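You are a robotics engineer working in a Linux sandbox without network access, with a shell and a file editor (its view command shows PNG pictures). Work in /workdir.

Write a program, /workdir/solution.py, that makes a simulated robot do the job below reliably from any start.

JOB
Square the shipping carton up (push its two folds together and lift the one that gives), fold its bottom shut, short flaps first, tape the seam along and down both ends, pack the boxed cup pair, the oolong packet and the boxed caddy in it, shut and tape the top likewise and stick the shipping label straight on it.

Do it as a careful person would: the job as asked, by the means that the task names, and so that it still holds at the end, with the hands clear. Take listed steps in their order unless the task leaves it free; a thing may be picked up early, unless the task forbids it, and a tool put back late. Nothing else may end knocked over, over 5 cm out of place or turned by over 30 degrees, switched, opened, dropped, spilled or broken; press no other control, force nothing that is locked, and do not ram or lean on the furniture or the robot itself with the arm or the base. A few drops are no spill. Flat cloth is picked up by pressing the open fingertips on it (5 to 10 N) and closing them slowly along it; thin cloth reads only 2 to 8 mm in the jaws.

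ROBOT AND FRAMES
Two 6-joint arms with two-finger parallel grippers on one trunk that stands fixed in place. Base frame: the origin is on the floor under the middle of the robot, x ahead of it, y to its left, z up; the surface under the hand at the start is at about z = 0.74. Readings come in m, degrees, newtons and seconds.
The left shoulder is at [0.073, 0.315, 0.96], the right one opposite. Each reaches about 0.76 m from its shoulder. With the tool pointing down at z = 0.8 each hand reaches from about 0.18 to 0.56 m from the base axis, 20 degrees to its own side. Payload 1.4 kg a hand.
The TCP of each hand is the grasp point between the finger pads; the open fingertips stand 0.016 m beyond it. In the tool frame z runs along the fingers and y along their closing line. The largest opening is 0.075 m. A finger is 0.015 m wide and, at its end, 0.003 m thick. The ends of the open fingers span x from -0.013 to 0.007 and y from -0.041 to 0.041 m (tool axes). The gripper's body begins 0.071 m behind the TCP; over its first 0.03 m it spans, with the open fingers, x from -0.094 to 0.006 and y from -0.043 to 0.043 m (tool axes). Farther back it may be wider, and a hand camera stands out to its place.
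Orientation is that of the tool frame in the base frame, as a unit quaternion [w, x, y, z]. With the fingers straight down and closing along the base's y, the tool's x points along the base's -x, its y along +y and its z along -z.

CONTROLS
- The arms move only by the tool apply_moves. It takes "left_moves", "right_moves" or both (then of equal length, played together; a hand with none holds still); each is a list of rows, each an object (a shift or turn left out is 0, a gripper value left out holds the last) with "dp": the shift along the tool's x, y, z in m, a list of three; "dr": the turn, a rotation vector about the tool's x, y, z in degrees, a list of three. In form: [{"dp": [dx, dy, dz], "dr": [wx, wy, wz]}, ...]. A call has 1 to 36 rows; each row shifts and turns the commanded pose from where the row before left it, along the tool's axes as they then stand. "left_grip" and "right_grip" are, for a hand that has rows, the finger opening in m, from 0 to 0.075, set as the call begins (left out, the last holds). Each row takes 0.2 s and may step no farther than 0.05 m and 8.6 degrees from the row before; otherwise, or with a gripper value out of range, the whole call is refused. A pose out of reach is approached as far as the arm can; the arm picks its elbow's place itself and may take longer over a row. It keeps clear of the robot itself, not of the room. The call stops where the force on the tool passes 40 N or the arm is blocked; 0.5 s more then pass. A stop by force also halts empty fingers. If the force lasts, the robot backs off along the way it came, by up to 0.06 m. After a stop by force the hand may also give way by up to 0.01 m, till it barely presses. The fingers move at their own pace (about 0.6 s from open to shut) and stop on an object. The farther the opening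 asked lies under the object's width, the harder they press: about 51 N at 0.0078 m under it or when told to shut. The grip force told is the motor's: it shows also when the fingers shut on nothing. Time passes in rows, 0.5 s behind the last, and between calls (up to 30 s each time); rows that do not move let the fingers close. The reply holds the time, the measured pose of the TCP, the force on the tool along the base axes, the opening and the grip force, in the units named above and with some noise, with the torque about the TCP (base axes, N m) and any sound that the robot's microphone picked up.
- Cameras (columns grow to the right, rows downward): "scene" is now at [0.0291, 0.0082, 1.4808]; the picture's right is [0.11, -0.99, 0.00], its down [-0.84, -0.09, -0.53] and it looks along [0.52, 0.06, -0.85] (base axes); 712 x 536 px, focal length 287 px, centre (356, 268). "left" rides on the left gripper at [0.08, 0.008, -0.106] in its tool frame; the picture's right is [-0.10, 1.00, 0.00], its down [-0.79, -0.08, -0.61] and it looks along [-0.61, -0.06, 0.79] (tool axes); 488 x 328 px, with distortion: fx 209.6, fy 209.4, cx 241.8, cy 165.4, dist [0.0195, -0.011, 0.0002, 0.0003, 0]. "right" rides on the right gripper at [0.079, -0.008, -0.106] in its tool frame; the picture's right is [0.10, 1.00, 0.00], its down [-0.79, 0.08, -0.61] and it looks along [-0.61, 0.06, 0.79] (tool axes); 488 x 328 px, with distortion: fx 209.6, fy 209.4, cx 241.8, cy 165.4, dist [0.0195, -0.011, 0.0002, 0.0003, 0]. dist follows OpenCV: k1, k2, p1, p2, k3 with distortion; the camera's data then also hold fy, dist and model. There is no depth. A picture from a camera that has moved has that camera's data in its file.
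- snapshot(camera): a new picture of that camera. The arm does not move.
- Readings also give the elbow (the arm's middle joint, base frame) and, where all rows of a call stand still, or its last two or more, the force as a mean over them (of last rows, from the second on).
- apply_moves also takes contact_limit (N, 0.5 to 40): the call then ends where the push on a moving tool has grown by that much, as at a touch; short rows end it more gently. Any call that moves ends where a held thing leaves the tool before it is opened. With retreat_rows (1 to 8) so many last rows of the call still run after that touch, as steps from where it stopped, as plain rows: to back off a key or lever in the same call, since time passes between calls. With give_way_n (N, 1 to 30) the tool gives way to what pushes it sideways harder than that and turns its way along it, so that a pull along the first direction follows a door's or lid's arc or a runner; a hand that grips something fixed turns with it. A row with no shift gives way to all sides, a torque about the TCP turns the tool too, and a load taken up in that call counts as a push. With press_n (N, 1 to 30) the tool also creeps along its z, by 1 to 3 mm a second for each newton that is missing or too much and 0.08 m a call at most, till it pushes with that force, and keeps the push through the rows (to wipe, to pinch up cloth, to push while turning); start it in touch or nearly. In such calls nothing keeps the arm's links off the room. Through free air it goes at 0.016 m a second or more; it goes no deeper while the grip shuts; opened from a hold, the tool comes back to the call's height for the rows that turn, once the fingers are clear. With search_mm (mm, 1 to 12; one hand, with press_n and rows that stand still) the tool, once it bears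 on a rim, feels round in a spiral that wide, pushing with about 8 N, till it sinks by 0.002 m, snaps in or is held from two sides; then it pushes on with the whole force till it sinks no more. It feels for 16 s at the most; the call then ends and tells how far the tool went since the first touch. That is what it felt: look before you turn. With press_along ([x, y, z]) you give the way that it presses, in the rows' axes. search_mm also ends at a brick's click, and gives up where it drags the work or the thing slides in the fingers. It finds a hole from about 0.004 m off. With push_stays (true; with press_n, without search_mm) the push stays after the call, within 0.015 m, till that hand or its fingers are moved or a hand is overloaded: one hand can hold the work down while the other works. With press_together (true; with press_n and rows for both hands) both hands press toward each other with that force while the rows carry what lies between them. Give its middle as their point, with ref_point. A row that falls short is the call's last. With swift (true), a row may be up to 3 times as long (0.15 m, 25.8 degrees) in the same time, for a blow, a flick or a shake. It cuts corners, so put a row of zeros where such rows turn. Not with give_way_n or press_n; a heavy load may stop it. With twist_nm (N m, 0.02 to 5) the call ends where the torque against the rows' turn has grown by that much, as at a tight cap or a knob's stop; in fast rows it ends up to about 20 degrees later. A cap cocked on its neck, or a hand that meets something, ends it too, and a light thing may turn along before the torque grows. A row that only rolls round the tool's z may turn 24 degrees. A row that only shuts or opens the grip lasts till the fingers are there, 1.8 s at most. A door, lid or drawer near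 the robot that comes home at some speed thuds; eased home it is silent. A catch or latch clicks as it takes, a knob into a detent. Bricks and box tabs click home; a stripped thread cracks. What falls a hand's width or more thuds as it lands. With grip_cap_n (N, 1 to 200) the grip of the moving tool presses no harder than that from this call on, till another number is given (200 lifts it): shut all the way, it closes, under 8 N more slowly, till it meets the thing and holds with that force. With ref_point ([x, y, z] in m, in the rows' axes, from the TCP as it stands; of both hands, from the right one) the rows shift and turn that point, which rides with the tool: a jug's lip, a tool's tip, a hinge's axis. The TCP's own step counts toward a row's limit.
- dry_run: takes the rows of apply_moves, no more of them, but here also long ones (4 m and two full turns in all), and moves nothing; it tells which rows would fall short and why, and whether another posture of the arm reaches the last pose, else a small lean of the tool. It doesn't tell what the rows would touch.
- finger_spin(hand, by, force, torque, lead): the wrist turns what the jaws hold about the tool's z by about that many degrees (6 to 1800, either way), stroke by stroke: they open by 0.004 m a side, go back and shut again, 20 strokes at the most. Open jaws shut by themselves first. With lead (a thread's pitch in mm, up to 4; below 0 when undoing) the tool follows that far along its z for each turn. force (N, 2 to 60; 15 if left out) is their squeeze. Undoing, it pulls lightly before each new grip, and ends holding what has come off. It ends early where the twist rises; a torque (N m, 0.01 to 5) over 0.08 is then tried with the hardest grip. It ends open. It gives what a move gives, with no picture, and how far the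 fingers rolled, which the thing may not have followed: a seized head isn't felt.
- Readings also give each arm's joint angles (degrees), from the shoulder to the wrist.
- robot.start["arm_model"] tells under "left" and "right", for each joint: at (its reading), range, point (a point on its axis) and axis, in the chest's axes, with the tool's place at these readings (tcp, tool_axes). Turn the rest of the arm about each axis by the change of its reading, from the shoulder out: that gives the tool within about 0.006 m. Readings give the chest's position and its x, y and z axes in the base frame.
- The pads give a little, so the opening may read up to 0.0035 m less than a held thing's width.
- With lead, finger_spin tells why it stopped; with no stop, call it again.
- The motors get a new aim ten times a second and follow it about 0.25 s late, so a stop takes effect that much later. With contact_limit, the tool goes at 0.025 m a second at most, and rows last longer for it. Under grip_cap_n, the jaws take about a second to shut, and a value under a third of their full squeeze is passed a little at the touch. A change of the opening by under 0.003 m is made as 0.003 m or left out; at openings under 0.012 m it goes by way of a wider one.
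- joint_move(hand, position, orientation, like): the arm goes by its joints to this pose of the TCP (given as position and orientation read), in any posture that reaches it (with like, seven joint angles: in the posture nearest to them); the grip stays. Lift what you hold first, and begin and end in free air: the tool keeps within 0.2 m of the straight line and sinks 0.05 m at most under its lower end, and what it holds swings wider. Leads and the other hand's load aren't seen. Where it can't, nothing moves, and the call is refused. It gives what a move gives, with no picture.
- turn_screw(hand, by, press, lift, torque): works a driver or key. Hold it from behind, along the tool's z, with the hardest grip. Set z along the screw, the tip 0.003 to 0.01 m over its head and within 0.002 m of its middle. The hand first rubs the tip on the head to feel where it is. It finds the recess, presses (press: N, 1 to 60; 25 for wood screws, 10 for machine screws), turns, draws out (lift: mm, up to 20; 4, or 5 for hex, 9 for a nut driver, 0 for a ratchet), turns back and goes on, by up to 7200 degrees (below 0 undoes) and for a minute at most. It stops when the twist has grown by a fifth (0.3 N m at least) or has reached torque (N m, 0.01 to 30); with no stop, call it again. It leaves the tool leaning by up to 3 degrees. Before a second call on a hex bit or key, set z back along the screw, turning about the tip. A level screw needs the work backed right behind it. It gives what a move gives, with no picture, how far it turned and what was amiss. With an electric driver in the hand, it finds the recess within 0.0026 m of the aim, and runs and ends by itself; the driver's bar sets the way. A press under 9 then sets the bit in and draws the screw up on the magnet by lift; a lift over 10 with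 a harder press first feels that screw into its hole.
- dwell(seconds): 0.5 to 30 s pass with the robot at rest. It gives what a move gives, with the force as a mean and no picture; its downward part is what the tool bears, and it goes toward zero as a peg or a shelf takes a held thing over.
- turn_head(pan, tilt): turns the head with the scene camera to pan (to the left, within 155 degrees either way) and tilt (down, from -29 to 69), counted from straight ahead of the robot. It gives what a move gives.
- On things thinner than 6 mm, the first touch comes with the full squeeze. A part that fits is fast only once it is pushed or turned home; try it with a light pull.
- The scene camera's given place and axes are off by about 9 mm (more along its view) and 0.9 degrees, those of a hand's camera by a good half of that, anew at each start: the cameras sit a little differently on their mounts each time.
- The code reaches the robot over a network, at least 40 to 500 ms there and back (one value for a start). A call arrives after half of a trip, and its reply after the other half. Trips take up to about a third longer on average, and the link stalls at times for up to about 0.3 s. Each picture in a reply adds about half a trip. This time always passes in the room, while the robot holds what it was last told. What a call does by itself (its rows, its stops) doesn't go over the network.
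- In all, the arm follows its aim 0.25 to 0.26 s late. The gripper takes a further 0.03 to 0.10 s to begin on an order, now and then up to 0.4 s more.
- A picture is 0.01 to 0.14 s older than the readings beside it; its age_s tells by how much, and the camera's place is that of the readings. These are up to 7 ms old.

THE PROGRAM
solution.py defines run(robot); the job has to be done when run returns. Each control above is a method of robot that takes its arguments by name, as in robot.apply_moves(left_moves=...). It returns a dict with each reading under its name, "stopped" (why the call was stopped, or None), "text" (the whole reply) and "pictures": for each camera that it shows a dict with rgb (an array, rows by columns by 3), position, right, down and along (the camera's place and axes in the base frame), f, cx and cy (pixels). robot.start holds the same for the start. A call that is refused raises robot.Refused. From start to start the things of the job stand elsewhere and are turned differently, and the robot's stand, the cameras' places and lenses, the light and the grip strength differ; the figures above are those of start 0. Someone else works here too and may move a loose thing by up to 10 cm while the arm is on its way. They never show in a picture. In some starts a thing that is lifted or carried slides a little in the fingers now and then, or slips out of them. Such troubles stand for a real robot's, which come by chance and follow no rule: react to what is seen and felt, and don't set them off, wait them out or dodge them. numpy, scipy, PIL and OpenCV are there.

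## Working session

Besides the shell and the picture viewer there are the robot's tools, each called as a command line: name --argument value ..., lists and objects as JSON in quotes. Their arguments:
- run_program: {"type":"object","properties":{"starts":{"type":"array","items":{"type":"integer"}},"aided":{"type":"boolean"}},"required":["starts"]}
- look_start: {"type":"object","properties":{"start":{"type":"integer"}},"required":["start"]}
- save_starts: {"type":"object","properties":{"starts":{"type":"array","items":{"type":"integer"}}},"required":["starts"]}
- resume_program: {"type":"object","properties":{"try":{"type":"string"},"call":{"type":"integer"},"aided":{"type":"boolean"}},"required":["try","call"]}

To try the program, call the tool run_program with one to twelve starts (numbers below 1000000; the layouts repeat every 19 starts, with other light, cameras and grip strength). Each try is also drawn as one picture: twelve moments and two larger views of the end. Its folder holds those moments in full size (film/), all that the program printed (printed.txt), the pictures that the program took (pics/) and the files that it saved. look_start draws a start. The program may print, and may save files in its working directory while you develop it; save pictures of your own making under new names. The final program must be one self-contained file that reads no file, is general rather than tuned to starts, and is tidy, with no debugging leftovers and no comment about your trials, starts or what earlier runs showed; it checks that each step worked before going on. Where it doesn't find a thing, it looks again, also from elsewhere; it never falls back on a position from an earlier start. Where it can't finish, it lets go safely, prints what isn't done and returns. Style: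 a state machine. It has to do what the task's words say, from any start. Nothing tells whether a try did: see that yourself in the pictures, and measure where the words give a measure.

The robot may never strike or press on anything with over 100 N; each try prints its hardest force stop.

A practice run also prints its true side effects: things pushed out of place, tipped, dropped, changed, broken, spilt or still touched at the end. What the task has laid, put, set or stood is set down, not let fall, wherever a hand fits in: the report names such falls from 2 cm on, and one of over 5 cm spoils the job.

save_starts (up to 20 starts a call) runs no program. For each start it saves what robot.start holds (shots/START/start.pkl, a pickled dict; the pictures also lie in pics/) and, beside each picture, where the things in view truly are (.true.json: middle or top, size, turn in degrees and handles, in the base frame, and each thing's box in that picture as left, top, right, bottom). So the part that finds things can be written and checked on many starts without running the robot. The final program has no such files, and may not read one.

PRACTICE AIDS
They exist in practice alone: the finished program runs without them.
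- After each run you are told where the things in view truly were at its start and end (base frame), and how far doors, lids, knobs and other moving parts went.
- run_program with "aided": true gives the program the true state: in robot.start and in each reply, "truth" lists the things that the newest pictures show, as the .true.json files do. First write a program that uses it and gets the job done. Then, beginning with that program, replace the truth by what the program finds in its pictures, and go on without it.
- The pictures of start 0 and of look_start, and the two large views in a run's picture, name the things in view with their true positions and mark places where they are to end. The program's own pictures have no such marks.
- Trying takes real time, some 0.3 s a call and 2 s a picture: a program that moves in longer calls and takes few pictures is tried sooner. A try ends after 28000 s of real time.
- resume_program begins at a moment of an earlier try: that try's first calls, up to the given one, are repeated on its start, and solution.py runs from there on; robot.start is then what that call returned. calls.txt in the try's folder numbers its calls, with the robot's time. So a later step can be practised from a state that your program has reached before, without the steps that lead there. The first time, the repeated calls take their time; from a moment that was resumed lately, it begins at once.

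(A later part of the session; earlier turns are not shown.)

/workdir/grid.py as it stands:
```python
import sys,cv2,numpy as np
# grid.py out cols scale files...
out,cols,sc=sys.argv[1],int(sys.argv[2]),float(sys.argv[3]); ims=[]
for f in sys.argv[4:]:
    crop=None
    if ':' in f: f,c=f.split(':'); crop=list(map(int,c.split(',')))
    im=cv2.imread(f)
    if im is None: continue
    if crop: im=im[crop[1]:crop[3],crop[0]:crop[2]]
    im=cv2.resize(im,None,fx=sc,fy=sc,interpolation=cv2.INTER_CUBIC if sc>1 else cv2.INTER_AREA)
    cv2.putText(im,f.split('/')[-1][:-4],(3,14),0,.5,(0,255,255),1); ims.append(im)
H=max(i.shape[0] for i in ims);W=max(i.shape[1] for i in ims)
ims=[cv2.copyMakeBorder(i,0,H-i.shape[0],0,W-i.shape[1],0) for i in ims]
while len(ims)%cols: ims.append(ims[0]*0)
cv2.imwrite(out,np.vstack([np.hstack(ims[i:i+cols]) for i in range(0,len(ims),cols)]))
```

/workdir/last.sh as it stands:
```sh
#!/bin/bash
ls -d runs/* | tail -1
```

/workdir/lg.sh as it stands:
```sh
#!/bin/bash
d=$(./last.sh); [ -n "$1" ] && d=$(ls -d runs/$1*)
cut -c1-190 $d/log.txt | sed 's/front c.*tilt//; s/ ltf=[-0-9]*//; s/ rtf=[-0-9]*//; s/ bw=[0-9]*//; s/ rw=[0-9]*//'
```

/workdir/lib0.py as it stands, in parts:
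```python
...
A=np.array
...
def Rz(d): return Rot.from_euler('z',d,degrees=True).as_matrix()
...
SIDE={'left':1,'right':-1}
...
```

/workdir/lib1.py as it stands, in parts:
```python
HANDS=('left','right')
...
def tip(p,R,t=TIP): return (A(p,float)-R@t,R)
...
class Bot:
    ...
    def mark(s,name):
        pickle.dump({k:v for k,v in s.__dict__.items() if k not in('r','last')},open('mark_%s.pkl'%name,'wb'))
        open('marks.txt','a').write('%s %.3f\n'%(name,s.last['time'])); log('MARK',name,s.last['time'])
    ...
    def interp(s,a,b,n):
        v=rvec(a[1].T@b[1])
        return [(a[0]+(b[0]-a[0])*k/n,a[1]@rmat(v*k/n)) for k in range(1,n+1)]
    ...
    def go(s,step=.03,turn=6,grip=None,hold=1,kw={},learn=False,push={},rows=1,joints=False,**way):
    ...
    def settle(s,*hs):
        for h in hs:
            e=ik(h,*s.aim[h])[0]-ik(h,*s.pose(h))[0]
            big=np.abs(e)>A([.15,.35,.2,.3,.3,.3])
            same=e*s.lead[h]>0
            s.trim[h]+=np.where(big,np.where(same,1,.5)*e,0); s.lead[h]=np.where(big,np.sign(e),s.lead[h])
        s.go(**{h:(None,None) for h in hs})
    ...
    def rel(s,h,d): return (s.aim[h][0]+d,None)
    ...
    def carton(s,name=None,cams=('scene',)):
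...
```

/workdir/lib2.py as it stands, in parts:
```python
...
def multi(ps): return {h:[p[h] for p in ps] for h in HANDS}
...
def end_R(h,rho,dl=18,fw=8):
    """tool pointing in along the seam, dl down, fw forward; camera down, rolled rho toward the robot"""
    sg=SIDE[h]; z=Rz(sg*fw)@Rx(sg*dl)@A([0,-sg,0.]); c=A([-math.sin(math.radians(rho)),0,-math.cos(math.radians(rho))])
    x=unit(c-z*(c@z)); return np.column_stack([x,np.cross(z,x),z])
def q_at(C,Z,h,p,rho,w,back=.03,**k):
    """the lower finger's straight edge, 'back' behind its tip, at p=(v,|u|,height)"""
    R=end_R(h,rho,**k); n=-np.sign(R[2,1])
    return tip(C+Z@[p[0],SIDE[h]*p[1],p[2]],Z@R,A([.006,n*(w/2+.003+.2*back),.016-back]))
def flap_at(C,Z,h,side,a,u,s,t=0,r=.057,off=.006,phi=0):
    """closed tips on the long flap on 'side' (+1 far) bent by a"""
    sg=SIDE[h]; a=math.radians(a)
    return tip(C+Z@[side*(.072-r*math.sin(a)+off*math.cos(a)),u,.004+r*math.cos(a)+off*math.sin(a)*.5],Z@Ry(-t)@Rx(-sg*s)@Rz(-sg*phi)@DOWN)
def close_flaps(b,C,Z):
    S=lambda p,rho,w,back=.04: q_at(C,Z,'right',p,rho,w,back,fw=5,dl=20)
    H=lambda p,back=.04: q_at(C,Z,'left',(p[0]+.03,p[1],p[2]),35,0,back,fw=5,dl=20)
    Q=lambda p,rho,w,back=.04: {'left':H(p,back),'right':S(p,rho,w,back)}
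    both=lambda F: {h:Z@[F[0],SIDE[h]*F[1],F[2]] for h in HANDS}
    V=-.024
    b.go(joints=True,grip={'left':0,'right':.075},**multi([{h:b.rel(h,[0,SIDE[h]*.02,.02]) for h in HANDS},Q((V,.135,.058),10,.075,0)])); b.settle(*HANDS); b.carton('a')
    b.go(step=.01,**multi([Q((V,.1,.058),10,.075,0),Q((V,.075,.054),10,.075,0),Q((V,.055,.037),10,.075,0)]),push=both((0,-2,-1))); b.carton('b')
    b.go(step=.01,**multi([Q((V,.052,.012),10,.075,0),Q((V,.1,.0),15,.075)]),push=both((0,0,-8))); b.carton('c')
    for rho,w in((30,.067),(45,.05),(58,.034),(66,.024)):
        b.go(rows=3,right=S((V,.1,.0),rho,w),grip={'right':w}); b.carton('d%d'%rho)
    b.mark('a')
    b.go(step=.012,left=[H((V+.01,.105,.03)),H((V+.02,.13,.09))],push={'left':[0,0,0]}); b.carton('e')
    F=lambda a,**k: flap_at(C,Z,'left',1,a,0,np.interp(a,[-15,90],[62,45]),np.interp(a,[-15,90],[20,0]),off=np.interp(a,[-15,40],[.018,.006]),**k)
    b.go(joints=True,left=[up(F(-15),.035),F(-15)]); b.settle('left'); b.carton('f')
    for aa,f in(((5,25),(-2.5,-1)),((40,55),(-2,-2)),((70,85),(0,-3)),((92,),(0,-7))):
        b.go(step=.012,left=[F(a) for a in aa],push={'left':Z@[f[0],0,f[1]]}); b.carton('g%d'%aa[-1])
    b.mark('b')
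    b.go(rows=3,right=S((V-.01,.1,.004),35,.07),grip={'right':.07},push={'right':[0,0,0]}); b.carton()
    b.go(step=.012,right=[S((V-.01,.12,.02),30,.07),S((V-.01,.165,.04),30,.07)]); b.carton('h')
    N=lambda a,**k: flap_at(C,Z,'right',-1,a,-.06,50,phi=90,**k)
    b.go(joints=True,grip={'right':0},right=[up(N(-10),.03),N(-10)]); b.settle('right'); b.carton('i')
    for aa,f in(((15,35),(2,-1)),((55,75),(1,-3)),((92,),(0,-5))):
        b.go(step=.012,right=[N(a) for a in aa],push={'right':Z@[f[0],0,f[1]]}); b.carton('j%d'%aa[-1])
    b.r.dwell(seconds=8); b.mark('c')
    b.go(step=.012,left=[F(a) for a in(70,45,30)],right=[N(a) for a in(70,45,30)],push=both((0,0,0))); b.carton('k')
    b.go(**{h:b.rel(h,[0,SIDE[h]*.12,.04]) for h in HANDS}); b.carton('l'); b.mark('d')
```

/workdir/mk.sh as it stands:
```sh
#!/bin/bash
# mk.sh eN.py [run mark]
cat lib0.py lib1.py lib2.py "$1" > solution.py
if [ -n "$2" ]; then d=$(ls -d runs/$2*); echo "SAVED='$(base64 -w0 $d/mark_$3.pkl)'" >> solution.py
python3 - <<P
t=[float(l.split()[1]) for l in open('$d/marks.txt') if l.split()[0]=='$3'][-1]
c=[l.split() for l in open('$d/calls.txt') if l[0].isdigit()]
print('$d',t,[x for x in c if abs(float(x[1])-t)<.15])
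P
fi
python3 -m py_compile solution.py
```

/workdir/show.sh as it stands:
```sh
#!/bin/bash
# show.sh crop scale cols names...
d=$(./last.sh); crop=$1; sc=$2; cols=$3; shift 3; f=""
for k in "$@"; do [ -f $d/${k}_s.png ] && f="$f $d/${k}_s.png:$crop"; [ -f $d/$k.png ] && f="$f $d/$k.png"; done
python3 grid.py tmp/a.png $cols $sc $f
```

View /workdir/tmp/a.png

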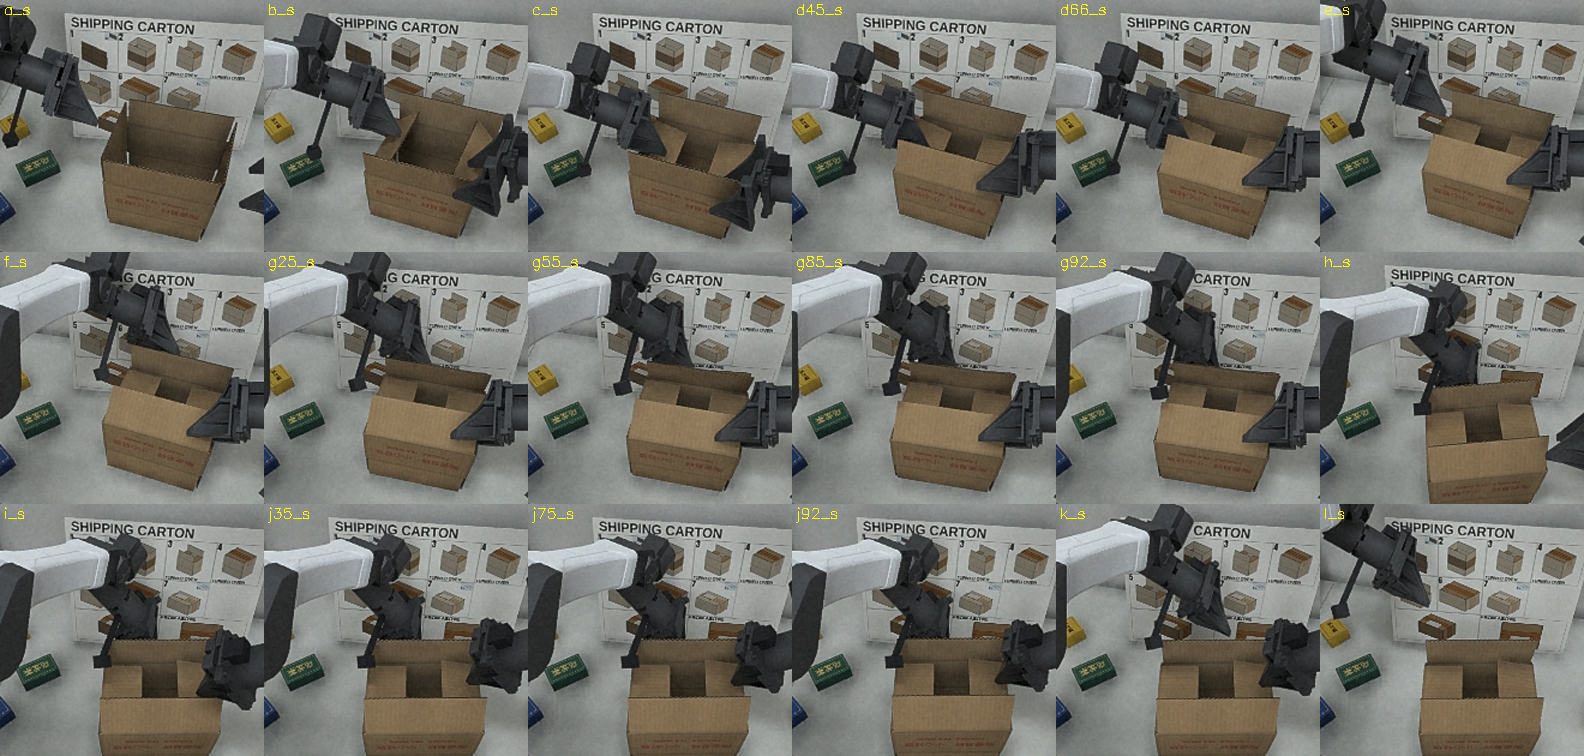

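```bash
cd /workdir && ./show.sh 270,130,450,300 2.9 3 f g25 g55 g85 g92 h; grep CARTON runs/031*/log.txt | cut -c1-150 | sed -n 4,14p
```

```text
   CARTON c front c [0.368, 0.039, 0.859] yaw -97.0 tilt 90 |in [0.439, 0.03, 0.901] -97.0 | bbf=-1 bw=92 fbf=-1 ftf=1 lbf=102 ltf=1 lw=87 rbf=107 rtf
   CARTON d30 front c [0.368, 0.039, 0.859] yaw -97.0 tilt 90 |in [0.439, 0.029, 0.901] -97.0 | bbf=-1 bw=91 fbf=2 ftf=0 lbf=102 ltf=1 lw=88 rbf=104 r
   CARTON d45 front c [0.371, 0.039, 0.859] yaw -97.0 tilt 90 | bbf=-1 bw=92 fbf=21 ftf=-1 lbf=102 ltf=1 lw=87 rbf=101 rtf=0 rw=87
   CARTON d58 front c [0.372, 0.039, 0.859] yaw -97.0 tilt 90 | bbf=-1 bw=92 fbf=38 ftf=-1 lbf=102 ltf=1 lw=87 rbf=99 rtf=0 rw=87
   CARTON d66 front c [0.372, 0.039, 0.859] yaw -97.0 tilt 90 | bbf=-1 bw=92 fbf=49 ftf=-1 lbf=102 ltf=1 lw=87 rbf=98 rtf=0 rw=87
   CARTON e front c [0.374, 0.038, 0.859] yaw -97.0 tilt 90 | bbf=-1 bw=92 fbf=49 ftf=-2 lbf=88 ltf=1 lw=87 rbf=96 rtf=0 rw=87
   CARTON f front c [0.374, 0.038, 0.859] yaw -97.0 tilt 90 | bbf=3 bw=92 fbf=49 ftf=-2 lbf=88 ltf=1 lw=87 rbf=96 rtf=0 rw=87
   CARTON g25 front c [0.36, 0.036, 0.86] yaw -91.0 tilt 90 | bbf=14 bw=92 fbf=51 ftf=0 lbf=88 ltf=1 lw=87 rbf=96 rtf=0 rw=87
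   CARTON g55 front c [0.353, 0.036, 0.86] yaw -89.0 tilt 90 | bbf=15 bw=92 fbf=52 ftf=3 lbf=88 ltf=1 lw=87 rbf=96 rtf=0 rw=87
   CARTON g85 front c [0.351, 0.035, 0.859] yaw -88.0 tilt 90 | bbf=12 bw=92 fbf=52 ftf=3 lbf=88 ltf=1 lw=87 rbf=96 rtf=0 rw=87
   CARTON g92 front c [0.349, 0.035, 0.859] yaw -88.0 tilt 90 |in [0.421, 0.037, 0.901] -88.0 | bbf=11 bw=92 fbf=53 ftf=4 lbf=88 lw=87 rbf=96 rtf=0 rw
```

View /workdir/tmp/a.png

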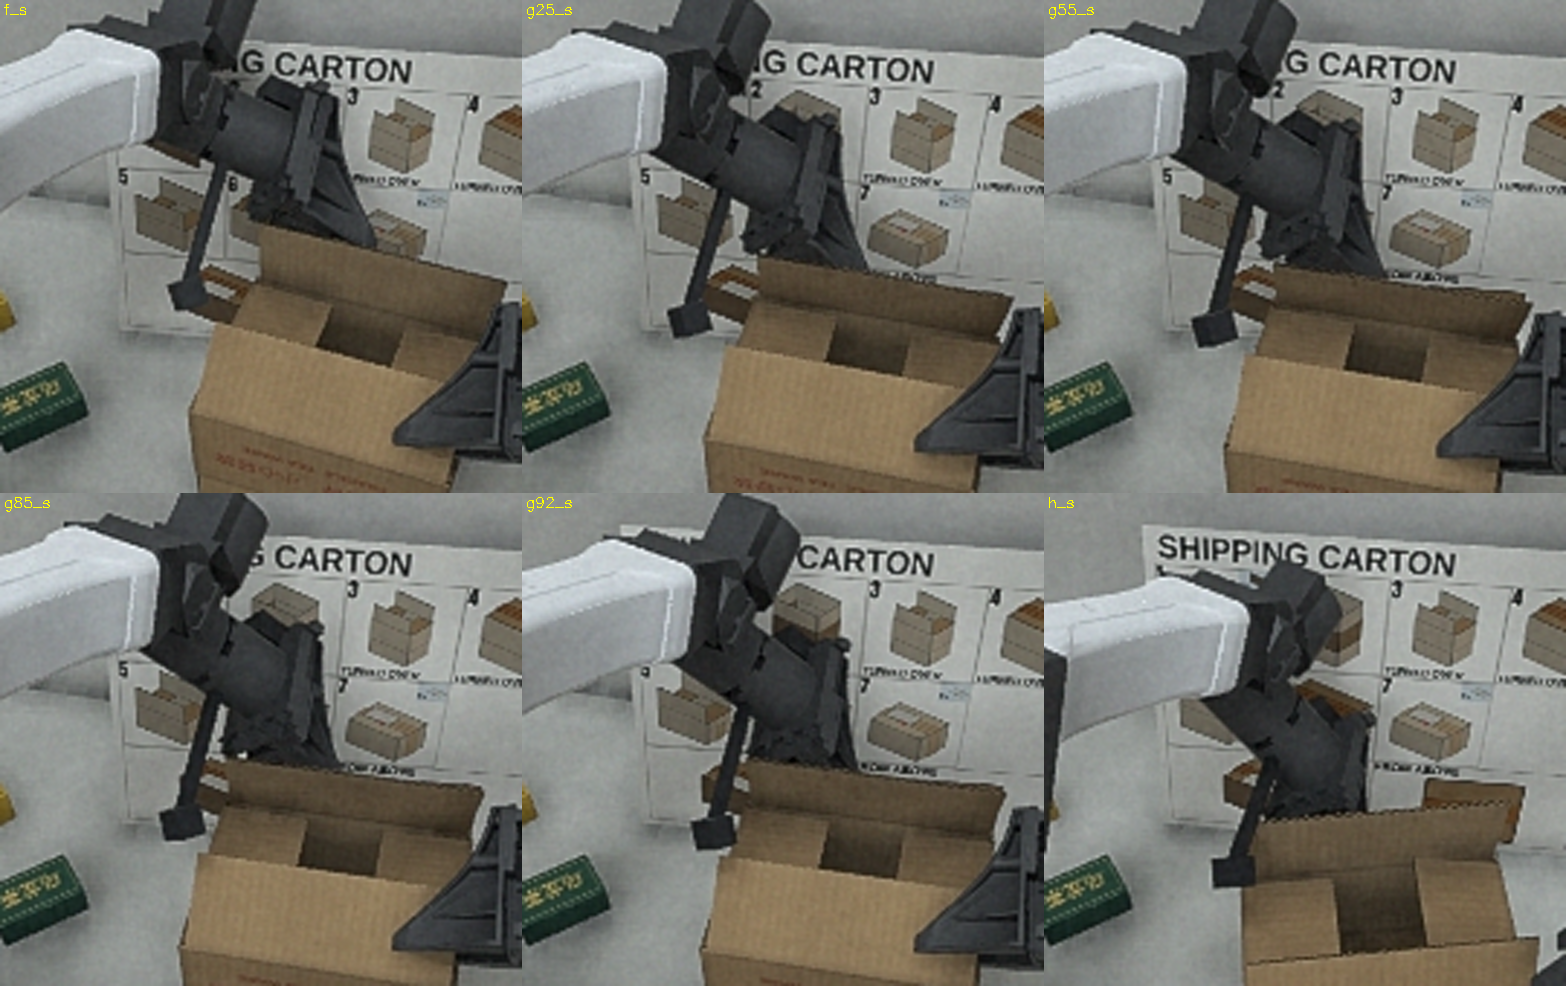

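```bash
cd /workdir && python3 - <<'E'
s=open('lib2.py').read()
s=s[:s.index('def close_flaps')]+'''def box_now(b,z):
    b.carton(cams=('scene',)); t=b.truth['shipping carton']; yaw=(t['yaw']+180)%180-90; Z=Rz(yaw)
    w=b.truth.get('shipping carton left wall') or b.truth.get('shipping carton right wall'); sk=(w['now']-90) if w else 0
    sg=1 if abs(t['yaw']+90)<60 else -1
    return A([*t['centre'][:2],z])+Z@[.0715,0,0],Z
'''
open('lib2.py','w').write(s)
E
cat > e20.py <<'E'
def run(robot):
    b=Bot(robot)
    C,Z=box_now(b,.903)
    S=lambda p,rho,w,back=.04: q_at(C,Z,'right',p,rho,w,back,fw=5,dl=20)
    H=lambda p,back=.04: q_at(C,Z,'left',(p[0]+.04,p[1],p[2]),30,0,back,fw=5,dl=20)
    Q=lambda p,rho,w,back=.04: {'left':H(p,back),'right':S(p,rho,w,back)}
    both=lambda F: {h:Z@[F[0],SIDE[h]*F[1],F[2]] for h in HANDS}
    V=-.022
    b.quiet=True
    b.go(joints=True,grip={'left':0,'right':.075},**multi([{h:b.rel(h,[0,SIDE[h]*.02,.02]) for h in HANDS},Q((V,.135,.058),10,.075,0)])); b.settle(*HANDS)
    b.quiet=False
    b.go(step=.01,**multi([Q((V,.1,.058),10,.075,0),Q((V,.075,.054),10,.075,0),Q((V,.055,.037),10,.075,0)]),push=both((0,-2,-1))); b.carton('b')
    b.go(step=.01,**multi([Q((V,.052,.012),10,.075,0),Q((V,.1,.0),15,.075)]),push=both((0,0,-8))); b.carton('c')
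    b.mark('p')
    for rho,w in((30,.067),(45,.05),(58,.034),(66,.024)):
        b.go(rows=3,right=S((V,.1,.0),rho,w),grip={'right':w})
    robot.dwell(seconds=6); b.carton('d'); b.mark('a')
    b.go(rows=3,right=S((V-.005,.1,.003),35,.07),left=(None,None),grip={'right':.07},push={'right':[0,0,0],'left':[0,0,-12]}); b.carton()
    b.go(step=.012,right=[S((V-.005,.12,.02),30,.07),S((V-.005,.165,.04),30,.07)]); b.carton('h')
    C,Z=box_now(b,.903)
    N=lambda a,**k: flap_at(C,Z,'right',-1,a,.02,25,35,r=.058,off=.004,**k)
    b.go(joints=True,grip={'right':0},right=[b.rel('right',[-.05,0,.03]),N(5)]); b.settle('right'); b.carton('i'); b.mark('b')
    for a,f in((25,2),(35,3),(45,4),(55,5),(70,5),(90,6)):
        n=A([math.cos(math.radians(a)),0,-math.sin(math.radians(a))])*f
        b.go(step=.01,right=N(a),left=(None,None),push={'right':Z@n,'left':Z@[-n[0],0,-12]}); b.carton('j%d'%a)
    b.mark('c')
E
./mk.sh e20.py 015 b
```

```text
runs/015_start2 68.0 [['59', '68.0', 's', 'apply_moves'], ['60', '68.1', 's', 'snapshot']]
```

resume_program --try "015_start2" --call 60 --aided true

```text
start 2: the program ran to its end; ended at 111 s after 33 calls; force stops 0; side effects: pc carton left bottom is still touched; pc carton front bottom is still touched; picture: runs/032_start2/film.png
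truly, at the start (base frame, m): shipping carton middle [0.451, 0.109, 0.742], turned -90.0 degrees; boxed cup pair middle [0.312, 0.384, 0.759], turned -35.0 degrees; shipping carton inside top [0.408, 0.109, 0.813], turned -90.0 degrees; oolong packet middle [0.453, 0.318, 0.757], turned 132.0 degrees; boxed caddy middle [0.554, 0.417, 0.76], turned -129.0 degrees; shipping label middle [0.628, -0.335, 0.815], turned -90.0 degrees; shipping carton back bottom flap middle [0.366, -0.03, 0.751], turned to 0.0 degrees (shut 90.0, open 0.0); millstone lid middle [0.345, 0.51, 0.752], turned 90.0 degrees; shipping carton back wall middle [0.45, -0.031, 0.751], turned to 178.0 degrees (shut 90.0, open 0.0); shipping carton front bottom flap middle [0.367, 0.109, 0.742], turned to 0.0 degrees (shut 90.0, open 0.0); millstone bowl middle [0.475, 0.524, 0.771], turned -30.0 degrees; shipping carton left bottom flap middle [0.371, 0.14, 0.748], turned to 0.0 degrees (shut 90.0, open 0.0); shipping carton left wall middle [0.451, 0.139, 0.748], turned to 2.0 degrees (shut 90.0, open 0.0); infuser basket middle [0.335, 0.6, 0.758], turned 90.0 degrees; shipping carton back top flap middle [0.534, -0.031, 0.751], turned to 0.0 degrees (shut 90.0, open 0.0); shipping carton left top flap middle [0.531, 0.139, 0.748], turned to 0.0 degrees (shut 90.0, open 0.0)
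truly, at the end (base frame, m): shipping carton middle [0.384, 0.043, 0.859], turned -98.0 degrees; boxed cup pair middle [0.312, 0.384, 0.759], turned -35.0 degrees; oolong packet middle [0.453, 0.318, 0.757], turned 132.0 degrees; boxed caddy middle [0.554, 0.417, 0.76], turned -129.0 degrees; shipping label middle [0.628, -0.335, 0.815], turned -90.0 degrees; shipping carton left bottom flap middle [0.462, 0.097, 0.894], turned to 103.7 degrees (shut 90.0, open 0.0); shipping carton front bottom flap middle [0.414, 0.039, 0.927], turned to 56.2 degrees (shut 90.0, open 0.0); shipping carton left wall middle [0.469, 0.131, 0.858], turned to 87.1 degrees (shut 90.0, open 0.0); shipping carton right bottom flap middle [0.448, -0.036, 0.906], turned to 85.4 degrees (shut 90.0, open 0.0); shipping carton back bottom flap middle [0.527, 0.017, 0.942], turned to -1.8 degrees (shut 90.0, open 0.0); shipping carton back wall middle [0.526, 0.017, 0.858], turned to 92.9 degrees (shut 90.0, open 0.0); shipping carton left top flap middle [0.468, 0.13, 0.778], turned to 1.0 degrees (shut 90.0, open 0.0); shipping carton right wall middle [0.442, -0.071, 0.859], turned to 87.1 degrees (shut 90.0, open 0.0); shipping carton front top flap middle [0.38, 0.043, 0.775], turned to -6.5 degrees (shut 90.0, open 0.0); carton leaflet middle [0.656, 0.065, 0.886], turned -84.0 degrees; red tape gun middle [0.422, -0.293, 0.769], turned -2.0 degrees
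truly, parts that move: shipping carton back bottom flap turns from 90 (shut) to 0 (open) degrees: 0 at the start, -6.5 to 0 on the way, -1.8 at the end; shipping carton back wall turns from 90 (shut) to 0 (open) degrees: 178 at the start, 92 to 178 on the way, 92.9 at the end; shipping carton front bottom flap turns from 90 (shut) to 0 (open) degrees: 0 at the start, -6.3 to 56.2 on the way, 56.2 at the end; shipping carton left bottom flap turns from 90 (shut) to 0 (open) degrees: 0 at the start, 0 to 103.7 on the way, 103.7 at the end; shipping carton left wall turns from 90 (shut) to 0 (open) degrees: 2 at the start, 2 to 88 on the way, 87.1 at the end; shipping carton back top flap turns from 90 (shut) to 0 (open) degrees: 0 at the start, -0.8 to 2.9 on the way, -0.8 at the end; shipping carton left top flap turns from 90 (shut) to 0 (open) degrees: 0 at the start, 0 to 1.1 on the way, 1 at the end; shipping carton right wall turns from 90 (shut) to 0 (open) degrees: 86.1 at the start, 78.4 to 88 on the way, 87.1 at the end
```

```bash
cd /workdir && sed -i 's/s\/front c.\*tilt\/\/;/s\/front c \/\/; s\/tilt.*|\/\/; s\/ [bf]tf=[-0-9]*\/\/g;/' lg.sh && ./lg.sh | tail -50; ./show.sh 250,130,470,340 1.2 5 b c d h i j25 j45 j55 j70 j90
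```

```text
   CARTON None [0.358, 0.029, 0.859] yaw -92.0  fbf=0 lbf=0 lw=86 rbf=0
t78.8 l [0.454  0.1026 0.96  ] e [5 9 8] [-0.6 -1.   1.1] F [0.4 7.8 6.1] w 0.0
t78.8 r [ 0.3753 -0.0404  0.959 ] e [ 9 -7  1] [-0.4 -1.  -2.2] F [-1.  -7.7  5.6] w 0.0749
   CARTON b [0.374, 0.049, 0.859] yaw -97.0  bbf=-6 fbf=-6 lbf=39 lw=78 rbf=39
t80.9 l [0.4494 0.1003 0.9066] e [3 1 2] [-0.7 -1.   0.2] F [ 0.6  0.  11. ] w 0.0
t80.9 r [ 0.3685 -0.0384  0.911 ] e [ 6  0 -2] [ 0.1 -3.3  0.2] F [ 0.  -0.9 10. ] w 0.0745
   CARTON c [0.37, 0.044, 0.859] yaw -99.0  bbf=-1 fbf=-1 lbf=102 lw=87 rbf=107
MARK p 80.9
t82.3 r [ 0.3764 -0.0365  0.9202] e [ 3  0 -1] [-0.1 -3.5  0.5] F [-3.9 -2.8  9.4] w 0.0665
t83.7 r [ 0.387  -0.0361  0.9233] e [0 1 0] [ 0.3 -3.2  1.6] F [-5.  -1.9 11.5] w 0.0505
t85.1 r [ 0.3871 -0.0356  0.9223] e [-11   4   2] [1.3 0.2 2.9] F [-4.6  0.2 10.7] w 0.0334
t86.5 r [ 0.3885 -0.0358  0.9196] e [-15   6   3] [1.8 1.3 3.5] F [-5.6 -0.3 11. ] w 0.0236
   CARTON d [0.375, 0.044, 0.859] yaw -99.0  bbf=-1 fbf=51 lbf=103 lw=87 rbf=100
MARK a 86.5
t95.1 r [ 0.3685 -0.0316  0.9309] e [-1  4  3] [ 0.9 -0.6  0.7] F [2.4 0.3 0.7] w 0.0695
t95.1 l [0.4542 0.1014 0.905 ] e [8 2 0] [-0.2 -3.4  0.1] F [-0.5 -0.1 16.1] w 0.0
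   CARTON None [0.38, 0.043, 0.859] yaw -99.0  bbf=-1 fbf=27 lbf=103 lw=87 rbf=99
t97.6 r [ 0.3644 -0.1002  0.9595] e [ 0  1 -2] [-0.1  0.  -0.1] F [-0.7  1.1 -2.1] w 0.0695
   CARTON h [0.378, 0.043, 0.859] yaw -99.0  bbf=-1 fbf=26 lbf=103 lw=87 rbf=78
   CARTON None [0.378, 0.043, 0.859] yaw -99.0  bbf=-1 fbf=26 lbf=103 lw=87 rbf=78
t101.8 r [0.3686 0.0594 0.97  ] e [-1  2 -5] [ 0.3 -0.  -0. ] F [-2.1 -1.9 -0.5] w 0.0
t102.8 r [0.3717 0.0572 0.9731] e [ 2  0 -2] [ 0.1 -0.3 -0.5] F [-2.2 -2.4 -1.3] w 0.0
   CARTON i [0.378, 0.044, 0.859] yaw -99.0  bbf=-1 fbf=26 lbf=103 lw=87 rbf=78
MARK b 102.8
t104.4 r [0.3923 0.0518 0.9679] e [ 3 -3 -3] [-0.3 -0.2 -0.8] F [-3.5 -1.9  0.5] w 0.0
t104.4 l [0.4491 0.101  0.9049] e [3 2 0] [-0.4 -2.  -0.3] F [ 0.5  0.2 15.9] w 0.0
   CARTON j25 [0.376, 0.044, 0.859] yaw -99.0  bbf=-1 fbf=27 lbf=103 lw=87 rbf=78
t105.7 r [0.3951 0.0516 0.9669] e [-3 -2  1] [-0.5  0.1  0.1] F [-7.1 -3.6  2.3] w 0.0
t105.7 l [0.449  0.1013 0.9049] e [3 2 0] [-0.4 -2.  -0.1] F [ 3.   0.4 14. ] w 0.0
   CARTON j35 [0.376, 0.044, 0.859] yaw -99.0  bbf=-1 fbf=28 lbf=103 lw=87 rbf=78
t107.0 r [0.3999 0.0513 0.9654] e [-7 -1  6] [-0.3  0.5  0.5] F [-8.9 -4.6  5.3] w 0.0
t107.0 l [0.4509 0.1014 0.9049] e [5 2 0] [-0.3 -2.6 -0.2] F [ 4.5  0.1 12.8] w 0.0
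   CARTON j45 [0.378, 0.044, 0.859] yaw -99.0  bbf=-1 fbf=31 lbf=103 lw=87 rbf=79
t108.3 r [0.4048 0.0504 0.9625] e [-9  0 10] [-0.1  0.5  0.5] F [-8.1 -3.6 11.3] w 0.0
t108.3 l [0.4525 0.1018 0.9048] e [7 3 0] [-0.2 -3.2  0. ] F [ 5.4 -0.9 11.5] w 0.0
   CARTON j55 [0.38, 0.044, 0.859] yaw -99.0  bbf=-1 fbf=35 lbf=103 lw=87 rbf=80
t109.6 r [0.4188 0.0479 0.9472] e [-3 -2  8] [-0.2 -0.2 -0.2] F [-5.2 -2.3 11.4] w 0.0
t109.6 l [0.4528 0.102  0.9047] e [7 3 0] [-0.2 -3.2 -0. ] F [ 2.8 -2.  11.8] w 0.0
   CARTON j70 [0.38, 0.043, 0.859] yaw -99.0  bbf=-1 fbf=55 lbf=103 lw=87 rbf=85
t111.1 r [0.4215 0.0482 0.9449] e [-5 -1 26] [ 0.8 -0.7  0.5] F [-7.9 -6.7 19.2] w 0.0
t111.1 l [0.4559 0.1027 0.9041] e [10  3 -1] [ 0.1 -4.1  0.3] F [ 3.7 -0.6 12.6] w 0.0
   CARTON j90 [0.384, 0.043, 0.859] yaw -98.0  bbf=-1 fbf=56 lbf=103 lw=87 rbf=85
MARK c 111.1
```

View /workdir/tmp/a.png

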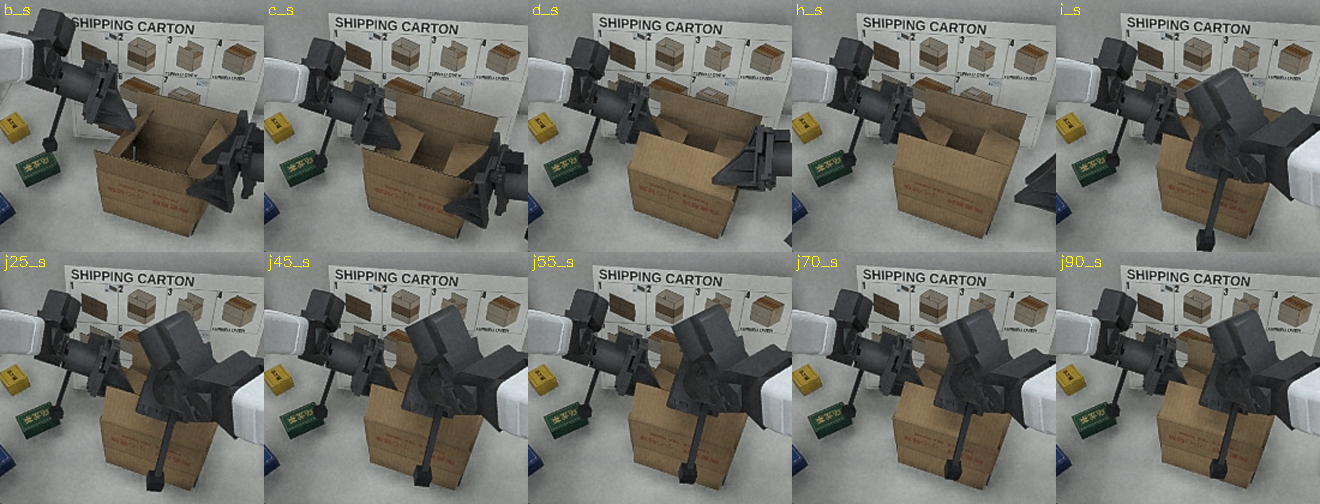

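```bash
cd /workdir && ./lg.sh 020 | tail -19; d=$(ls -d runs/020*); python3 grid.py tmp/a.png 4 1.8 $(for k in f g15 g45 g75; do echo $d/${k}_s.png:250,130,470,340; done)
```

```text
[0.435 0.026 0.   ] -3.0 -2.700000000000003
t208.8 l [0.3398 0.0438 0.9697] e [-3  1  2] [-0.1 -0.1 -0.5] F [ 1.1 -0.2  1.1] w 0.0
t208.8 r [0.5244 0.0058 0.9685] e [-2  3  0] [-0.2 -0.2  0.5] F [ 0.3 -1.2  1.8] w 0.0
t209.8 l [0.3432 0.0426 0.968 ] e [0 0 0] [-0.1  0.1  0.2] F [-3.1  1.1 -0.4] w 0.0
t209.8 r [0.527  0.0031 0.9651] e [ 0  0 -3] [-0.4  0.1 -0. ] F [-2.3 -0.2  1.4] w 0.0
   CARTON f [0.363, 0.03, 0.859] yaw -93.0  bbf=0 fbf=0 lbf=78 lw=87 rbf=80
t211.4 l [0.3696 0.044  0.9692] e [-3  3 -1] [0.  1.  0.6] F [-5.7  1.6  0.2] w 0.0
t211.4 r [ 0.5046 -0.0042  0.9623] e [ 8 -8 -7] [-1.1 -0.3 -0.9] F [ 7.1 -2.   1.1] w 0.0
   CARTON g15 [0.364, 0.036, 0.859] yaw -106.0  bbf=9 fbf=10 lbf=78 lw=91 rbf=80
t213.1 l [0.3811 0.0413 0.966 ] e [-19   2  10] [-1.9  5.3 -0. ] F [-10.7   6.1   6.3] w 0.0
t213.1 r [ 0.4989 -0.0093  0.9614] e [ 30 -15   5] [-1.  -6.1 -3.2] F [10.4 -3.7  3.3] w 0.0
   CARTON g45 [0.369, 0.034, 0.859] yaw -107.0  bbf=17 fbf=16 lbf=79 lw=89 rbf=80
t214.8 l [0.3911 0.0377 0.9623] e [-27  -1  31] [-3.5  6.8 -0.7] F [-13.2   7.2  15.9] w 0.0
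t214.8 r [ 0.508  -0.0121  0.9625] e [ 56 -19  32] [  0.4 -13.7  -5.3] F [11.7 -5.5  6.7] w 0.0
   CARTON g75 [0.377, 0.032, 0.858] yaw -107.0  bbf=18 fbf=18 lbf=80 lw=89 rbf=80
t216.1 l [0.3935 0.036  0.9452] e [-28  -3  29] [-4.6  7.  -1.5] F [-8.4  6.3 16.2] w 0.0
t216.1 r [ 0.5157 -0.0139  0.9585] e [ 68 -21  43] [  0.6 -16.   -6.6] F [ 6.8 -6.8 10.9] w 0.0
   CARTON g90 [0.386, 0.031, 0.858] yaw -108.0  bbf=19 fbf=20 lbf=80 lw=89 rbf=80
MARK b 216.1
```

View /workdir/tmp/a.png

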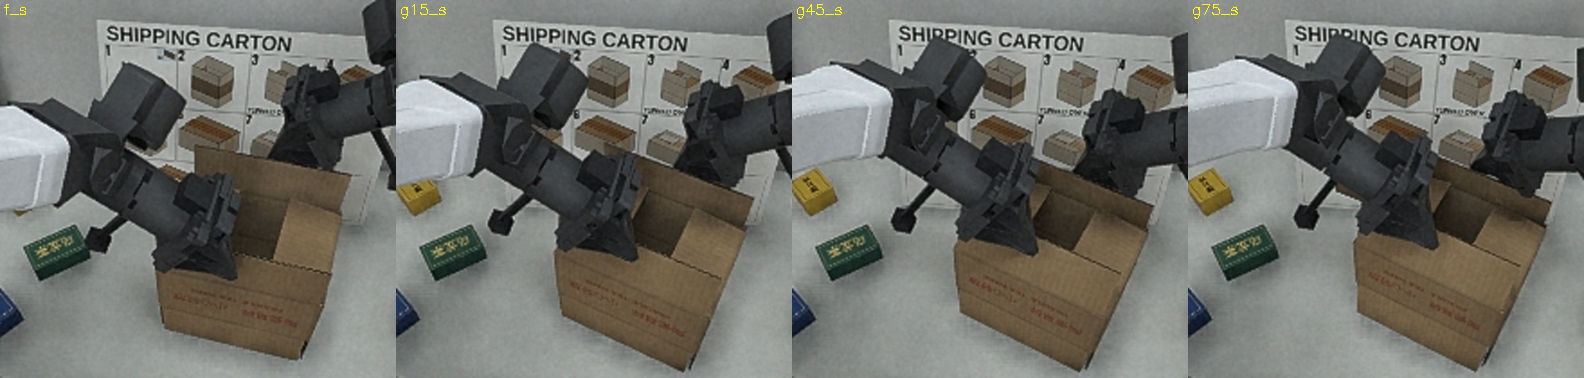

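```bash
cd /workdir && cat >> lib2.py <<'E'
def end_at(C,Z,h,side,a,u,rho,dl,fw,r=.057,off=.006):
    a=math.radians(a)
    return tip(C+Z@[side*(.072-r*math.sin(a)+off*math.cos(a)),SIDE[h]*u,.004+r*math.cos(a)+off*math.sin(a)*.5],Z@end_R(h,rho,dl,fw),A([.004,0,.016]))
def close_flaps(b,z,s='left',o='right'):
    C,Z=box_now(b,z); sg=SIDE[s]
    S=lambda p,rho,w,back=.04: q_at(C,Z,s,p,rho,w,back,fw=5,dl=20)
    H=lambda p,back=.04: q_at(C,Z,o,(p[0]+.045,p[1],p[2]),25,0,back,fw=5,dl=20)
    Q=lambda p,rho,w,back=.04: {o:H(p,back),s:S(p,rho,w,back)}
    both=lambda F: {h:Z@[F[0],SIDE[h]*F[1],F[2]] for h in HANDS}
    V=-.022
    b.quiet=True
    b.go(joints=True,grip={o:0,s:.075},**multi([{h:b.rel(h,[0,SIDE[h]*.02,.02]) for h in HANDS},Q((V,.135,.058),10,.075,0)])); b.settle(*HANDS)
    b.quiet=False
    b.go(step=.01,**multi([Q((V,.1,.058),10,.075,0),Q((V,.075,.054),10,.075,0),Q((V,.055,.037),10,.075,0)]),push=both((0,-2,-1))); b.carton('b')
    b.go(step=.01,**multi([Q((V,.052,.012),10,.075,0),Q((V,.1,.0),15,.075)]),push=both((0,0,-8))); b.carton('c')
    b.mark('p'); b.quiet=True
    for rho,w in((30,.067),(45,.05),(58,.034),(66,.024)):
        b.go(rows=3,grip={s:w},**{s:S((V,.1,.0),rho,w)})
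    b.quiet=False
    b.r.dwell(seconds=4); b.carton('d'); b.mark('a')
    b.go(rows=3,grip={s:.07},push={s:[0,0,0],o:[0,0,-12]},**{s:S((V-.005,.1,.003),35,.07),o:(None,None)})
    b.go(step=.012,**{s:[S((V-.005,.12,.02),30,.07),S((V-.005,.165,.04),30,.07)]}); b.carton('h')
    C,Z=box_now(b,z)
    N=lambda a,**k: flap_at(C,Z,s,-1,a,-sg*.01,25,35,r=.056,off=.004,**k)
    b.go(joints=True,grip={s:0},**{s:[b.rel(s,[-.05,0,.03]),N(5)]}); b.settle(s); b.mark('b')
    for a,f in((30,2),(45,3),(60,4),(72,4)):
        n=A([math.cos(math.radians(a)),0,-math.sin(math.radians(a))])*f
        b.go(step=.01,push={s:Z@n,o:Z@[-n[0],0,-12]},**{s:N(a),o:(None,None)}); b.carton('j%d'%a)
    b.go(step=.012,push={o:[0,0,0]},**{o:[b.rel(o,[.005,-sg*.01,.03]),b.rel(o,[.01,-sg*.07,.07])]}); b.carton('k')
    b.go(step=.01,push={s:[0,0,-12]},**{s:N(91)}); b.carton('l'); b.mark('c')
    C,Z=box_now(b,z)
    F=lambda a,u=.06: end_at(C,Z,o,1,a,u,40,25,10,off=np.interp(a,[0,50],[.014,.006]))
    b.go(joints=True,**{o:[F(-15,.13),F(-15)]}); b.settle(o); b.carton('m')
    for a,f in((15,2),(30,3),(50,3),(70,4),(91,5)):
        n=A([-math.cos(math.radians(a)),0,-math.sin(math.radians(a))])*f
        b.go(step=.01,push={o:Z@n,s:Z@[-n[0],0,-12]},**{o:F(a),s:(None,None)}); b.carton('n%d'%a)
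    b.r.dwell(seconds=8); b.mark('d')
    b.go(step=.012,push=both((0,0,0)),**{o:[F(a) for a in(70,45,30)],s:[N(a) for a in(70,45,30)]}); b.carton('o')
    b.go(**{h:b.rel(h,[0,SIDE[h]*.12,.04]) for h in HANDS}); b.carton('p'); b.mark('e')
E
cat > e18.py <<'E'
def run(robot):
    b=Bot(robot); close_flaps(b,.903)
E
./mk.sh e18.py 015 b
```

```text
runs/015_start2 68.0 [['59', '68.0', 's', 'apply_moves'], ['60', '68.1', 's', 'snapshot']]
```

resume_program --try "015_start2" --call 60 --aided true

```text
start 2: the program ran to its end; ended at 135 s after 50 calls; force stops 0; side effects: none; picture: runs/033_start2/film.png
truly, at the start (base frame, m): shipping carton middle [0.451, 0.109, 0.742], turned -90.0 degrees; boxed cup pair middle [0.312, 0.384, 0.759], turned -35.0 degrees; shipping carton inside top [0.408, 0.109, 0.813], turned -90.0 degrees; oolong packet middle [0.453, 0.318, 0.757], turned 132.0 degrees; boxed caddy middle [0.554, 0.417, 0.76], turned -129.0 degrees; shipping label middle [0.628, -0.335, 0.815], turned -90.0 degrees; shipping carton back bottom flap middle [0.366, -0.03, 0.751], turned to 0.0 degrees (shut 90.0, open 0.0); millstone lid middle [0.345, 0.51, 0.752], turned 90.0 degrees; shipping carton back wall middle [0.45, -0.031, 0.751], turned to 178.0 degrees (shut 90.0, open 0.0); shipping carton front bottom flap middle [0.367, 0.109, 0.742], turned to 0.0 degrees (shut 90.0, open 0.0); millstone bowl middle [0.475, 0.524, 0.771], turned -30.0 degrees; shipping carton left bottom flap middle [0.371, 0.14, 0.748], turned to 0.0 degrees (shut 90.0, open 0.0); shipping carton left wall middle [0.451, 0.139, 0.748], turned to 2.0 degrees (shut 90.0, open 0.0); infuser basket middle [0.335, 0.6, 0.758], turned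 90.0 degrees; shipping carton back top flap middle [0.534, -0.031, 0.751], turned to 0.0 degrees (shut 90.0, open 0.0); shipping carton left top flap middle [0.531, 0.139, 0.748], turned to 0.0 degrees (shut 90.0, open 0.0)
truly, at the end (base frame, m): shipping carton middle [0.394, 0.021, 0.859], turned -102.0 degrees; boxed cup pair middle [0.312, 0.384, 0.759], turned -35.0 degrees; shipping carton inside top [0.464, 0.006, 0.901], turned -102.0 degrees; oolong packet middle [0.453, 0.318, 0.757], turned 132.0 degrees; boxed caddy middle [0.554, 0.417, 0.76], turned -129.0 degrees; shipping label middle [0.628, -0.335, 0.815], turned -90.0 degrees; shipping carton left bottom flap middle [0.479, 0.073, 0.906], turned to 85.7 degrees (shut 90.0, open 0.0); shipping carton front bottom flap middle [0.421, 0.016, 0.929], turned to 51.2 degrees (shut 90.0, open 0.0); shipping carton left wall middle [0.486, 0.108, 0.859], turned to 91.3 degrees (shut 90.0, open 0.0); shipping carton back bottom flap middle [0.521, -0.002, 0.94], turned to 23.4 degrees (shut 90.0, open 0.0); shipping carton right bottom flap middle [0.45, -0.056, 0.905], turned to 87.9 degrees (shut 90.0, open 0.0); shipping carton right wall middle [0.444, -0.092, 0.859], turned to 91.3 degrees (shut 90.0, open 0.0); shipping carton back wall middle [0.535, -0.005, 0.859], turned to 88.7 degrees (shut 90.0, open 0.0); shipping carton left top flap middle [0.486, 0.107, 0.779], turned to 1.0 degrees (shut 90.0, open 0.0); shipping carton front top flap middle [0.395, 0.021, 0.775], turned to 1.4 degrees (shut 90.0, open 0.0); red tape gun middle [0.422, -0.293, 0.769], turned -2.0 degrees
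truly, parts that move: shipping carton back bottom flap turns from 90 (shut) to 0 (open) degrees: 0 at the start, -4.6 to 44.1 on the way, 23.4 at the end; shipping carton back wall turns from 90 (shut) to 0 (open) degrees: 178 at the start, 82 to 178 on the way, 88.7 at the end; shipping carton front bottom flap turns from 90 (shut) to 0 (open) degrees: 0 at the start, -3.4 to 90.3 on the way, 51.2 at the end; shipping carton left bottom flap turns from 90 (shut) to 0 (open) degrees: 0 at the start, 0 to 107.5 on the way, 85.7 at the end; shipping carton left wall turns from 90 (shut) to 0 (open) degrees: 2 at the start, 2 to 98 on the way, 91.3 at the end; shipping carton back top flap turns from 90 (shut) to 0 (open) degrees: 0 at the start, 0 to 3.8 on the way, 3.8 at the end; shipping carton left top flap turns from 90 (shut) to 0 (open) degrees: 0 at the start, 0 to 1.1 on the way, 1 at the end; shipping carton right wall turns from 90 (shut) to 0 (open) degrees: 86.1 at the start, 86.1 to 98 on the way, 91.3 at the end
```

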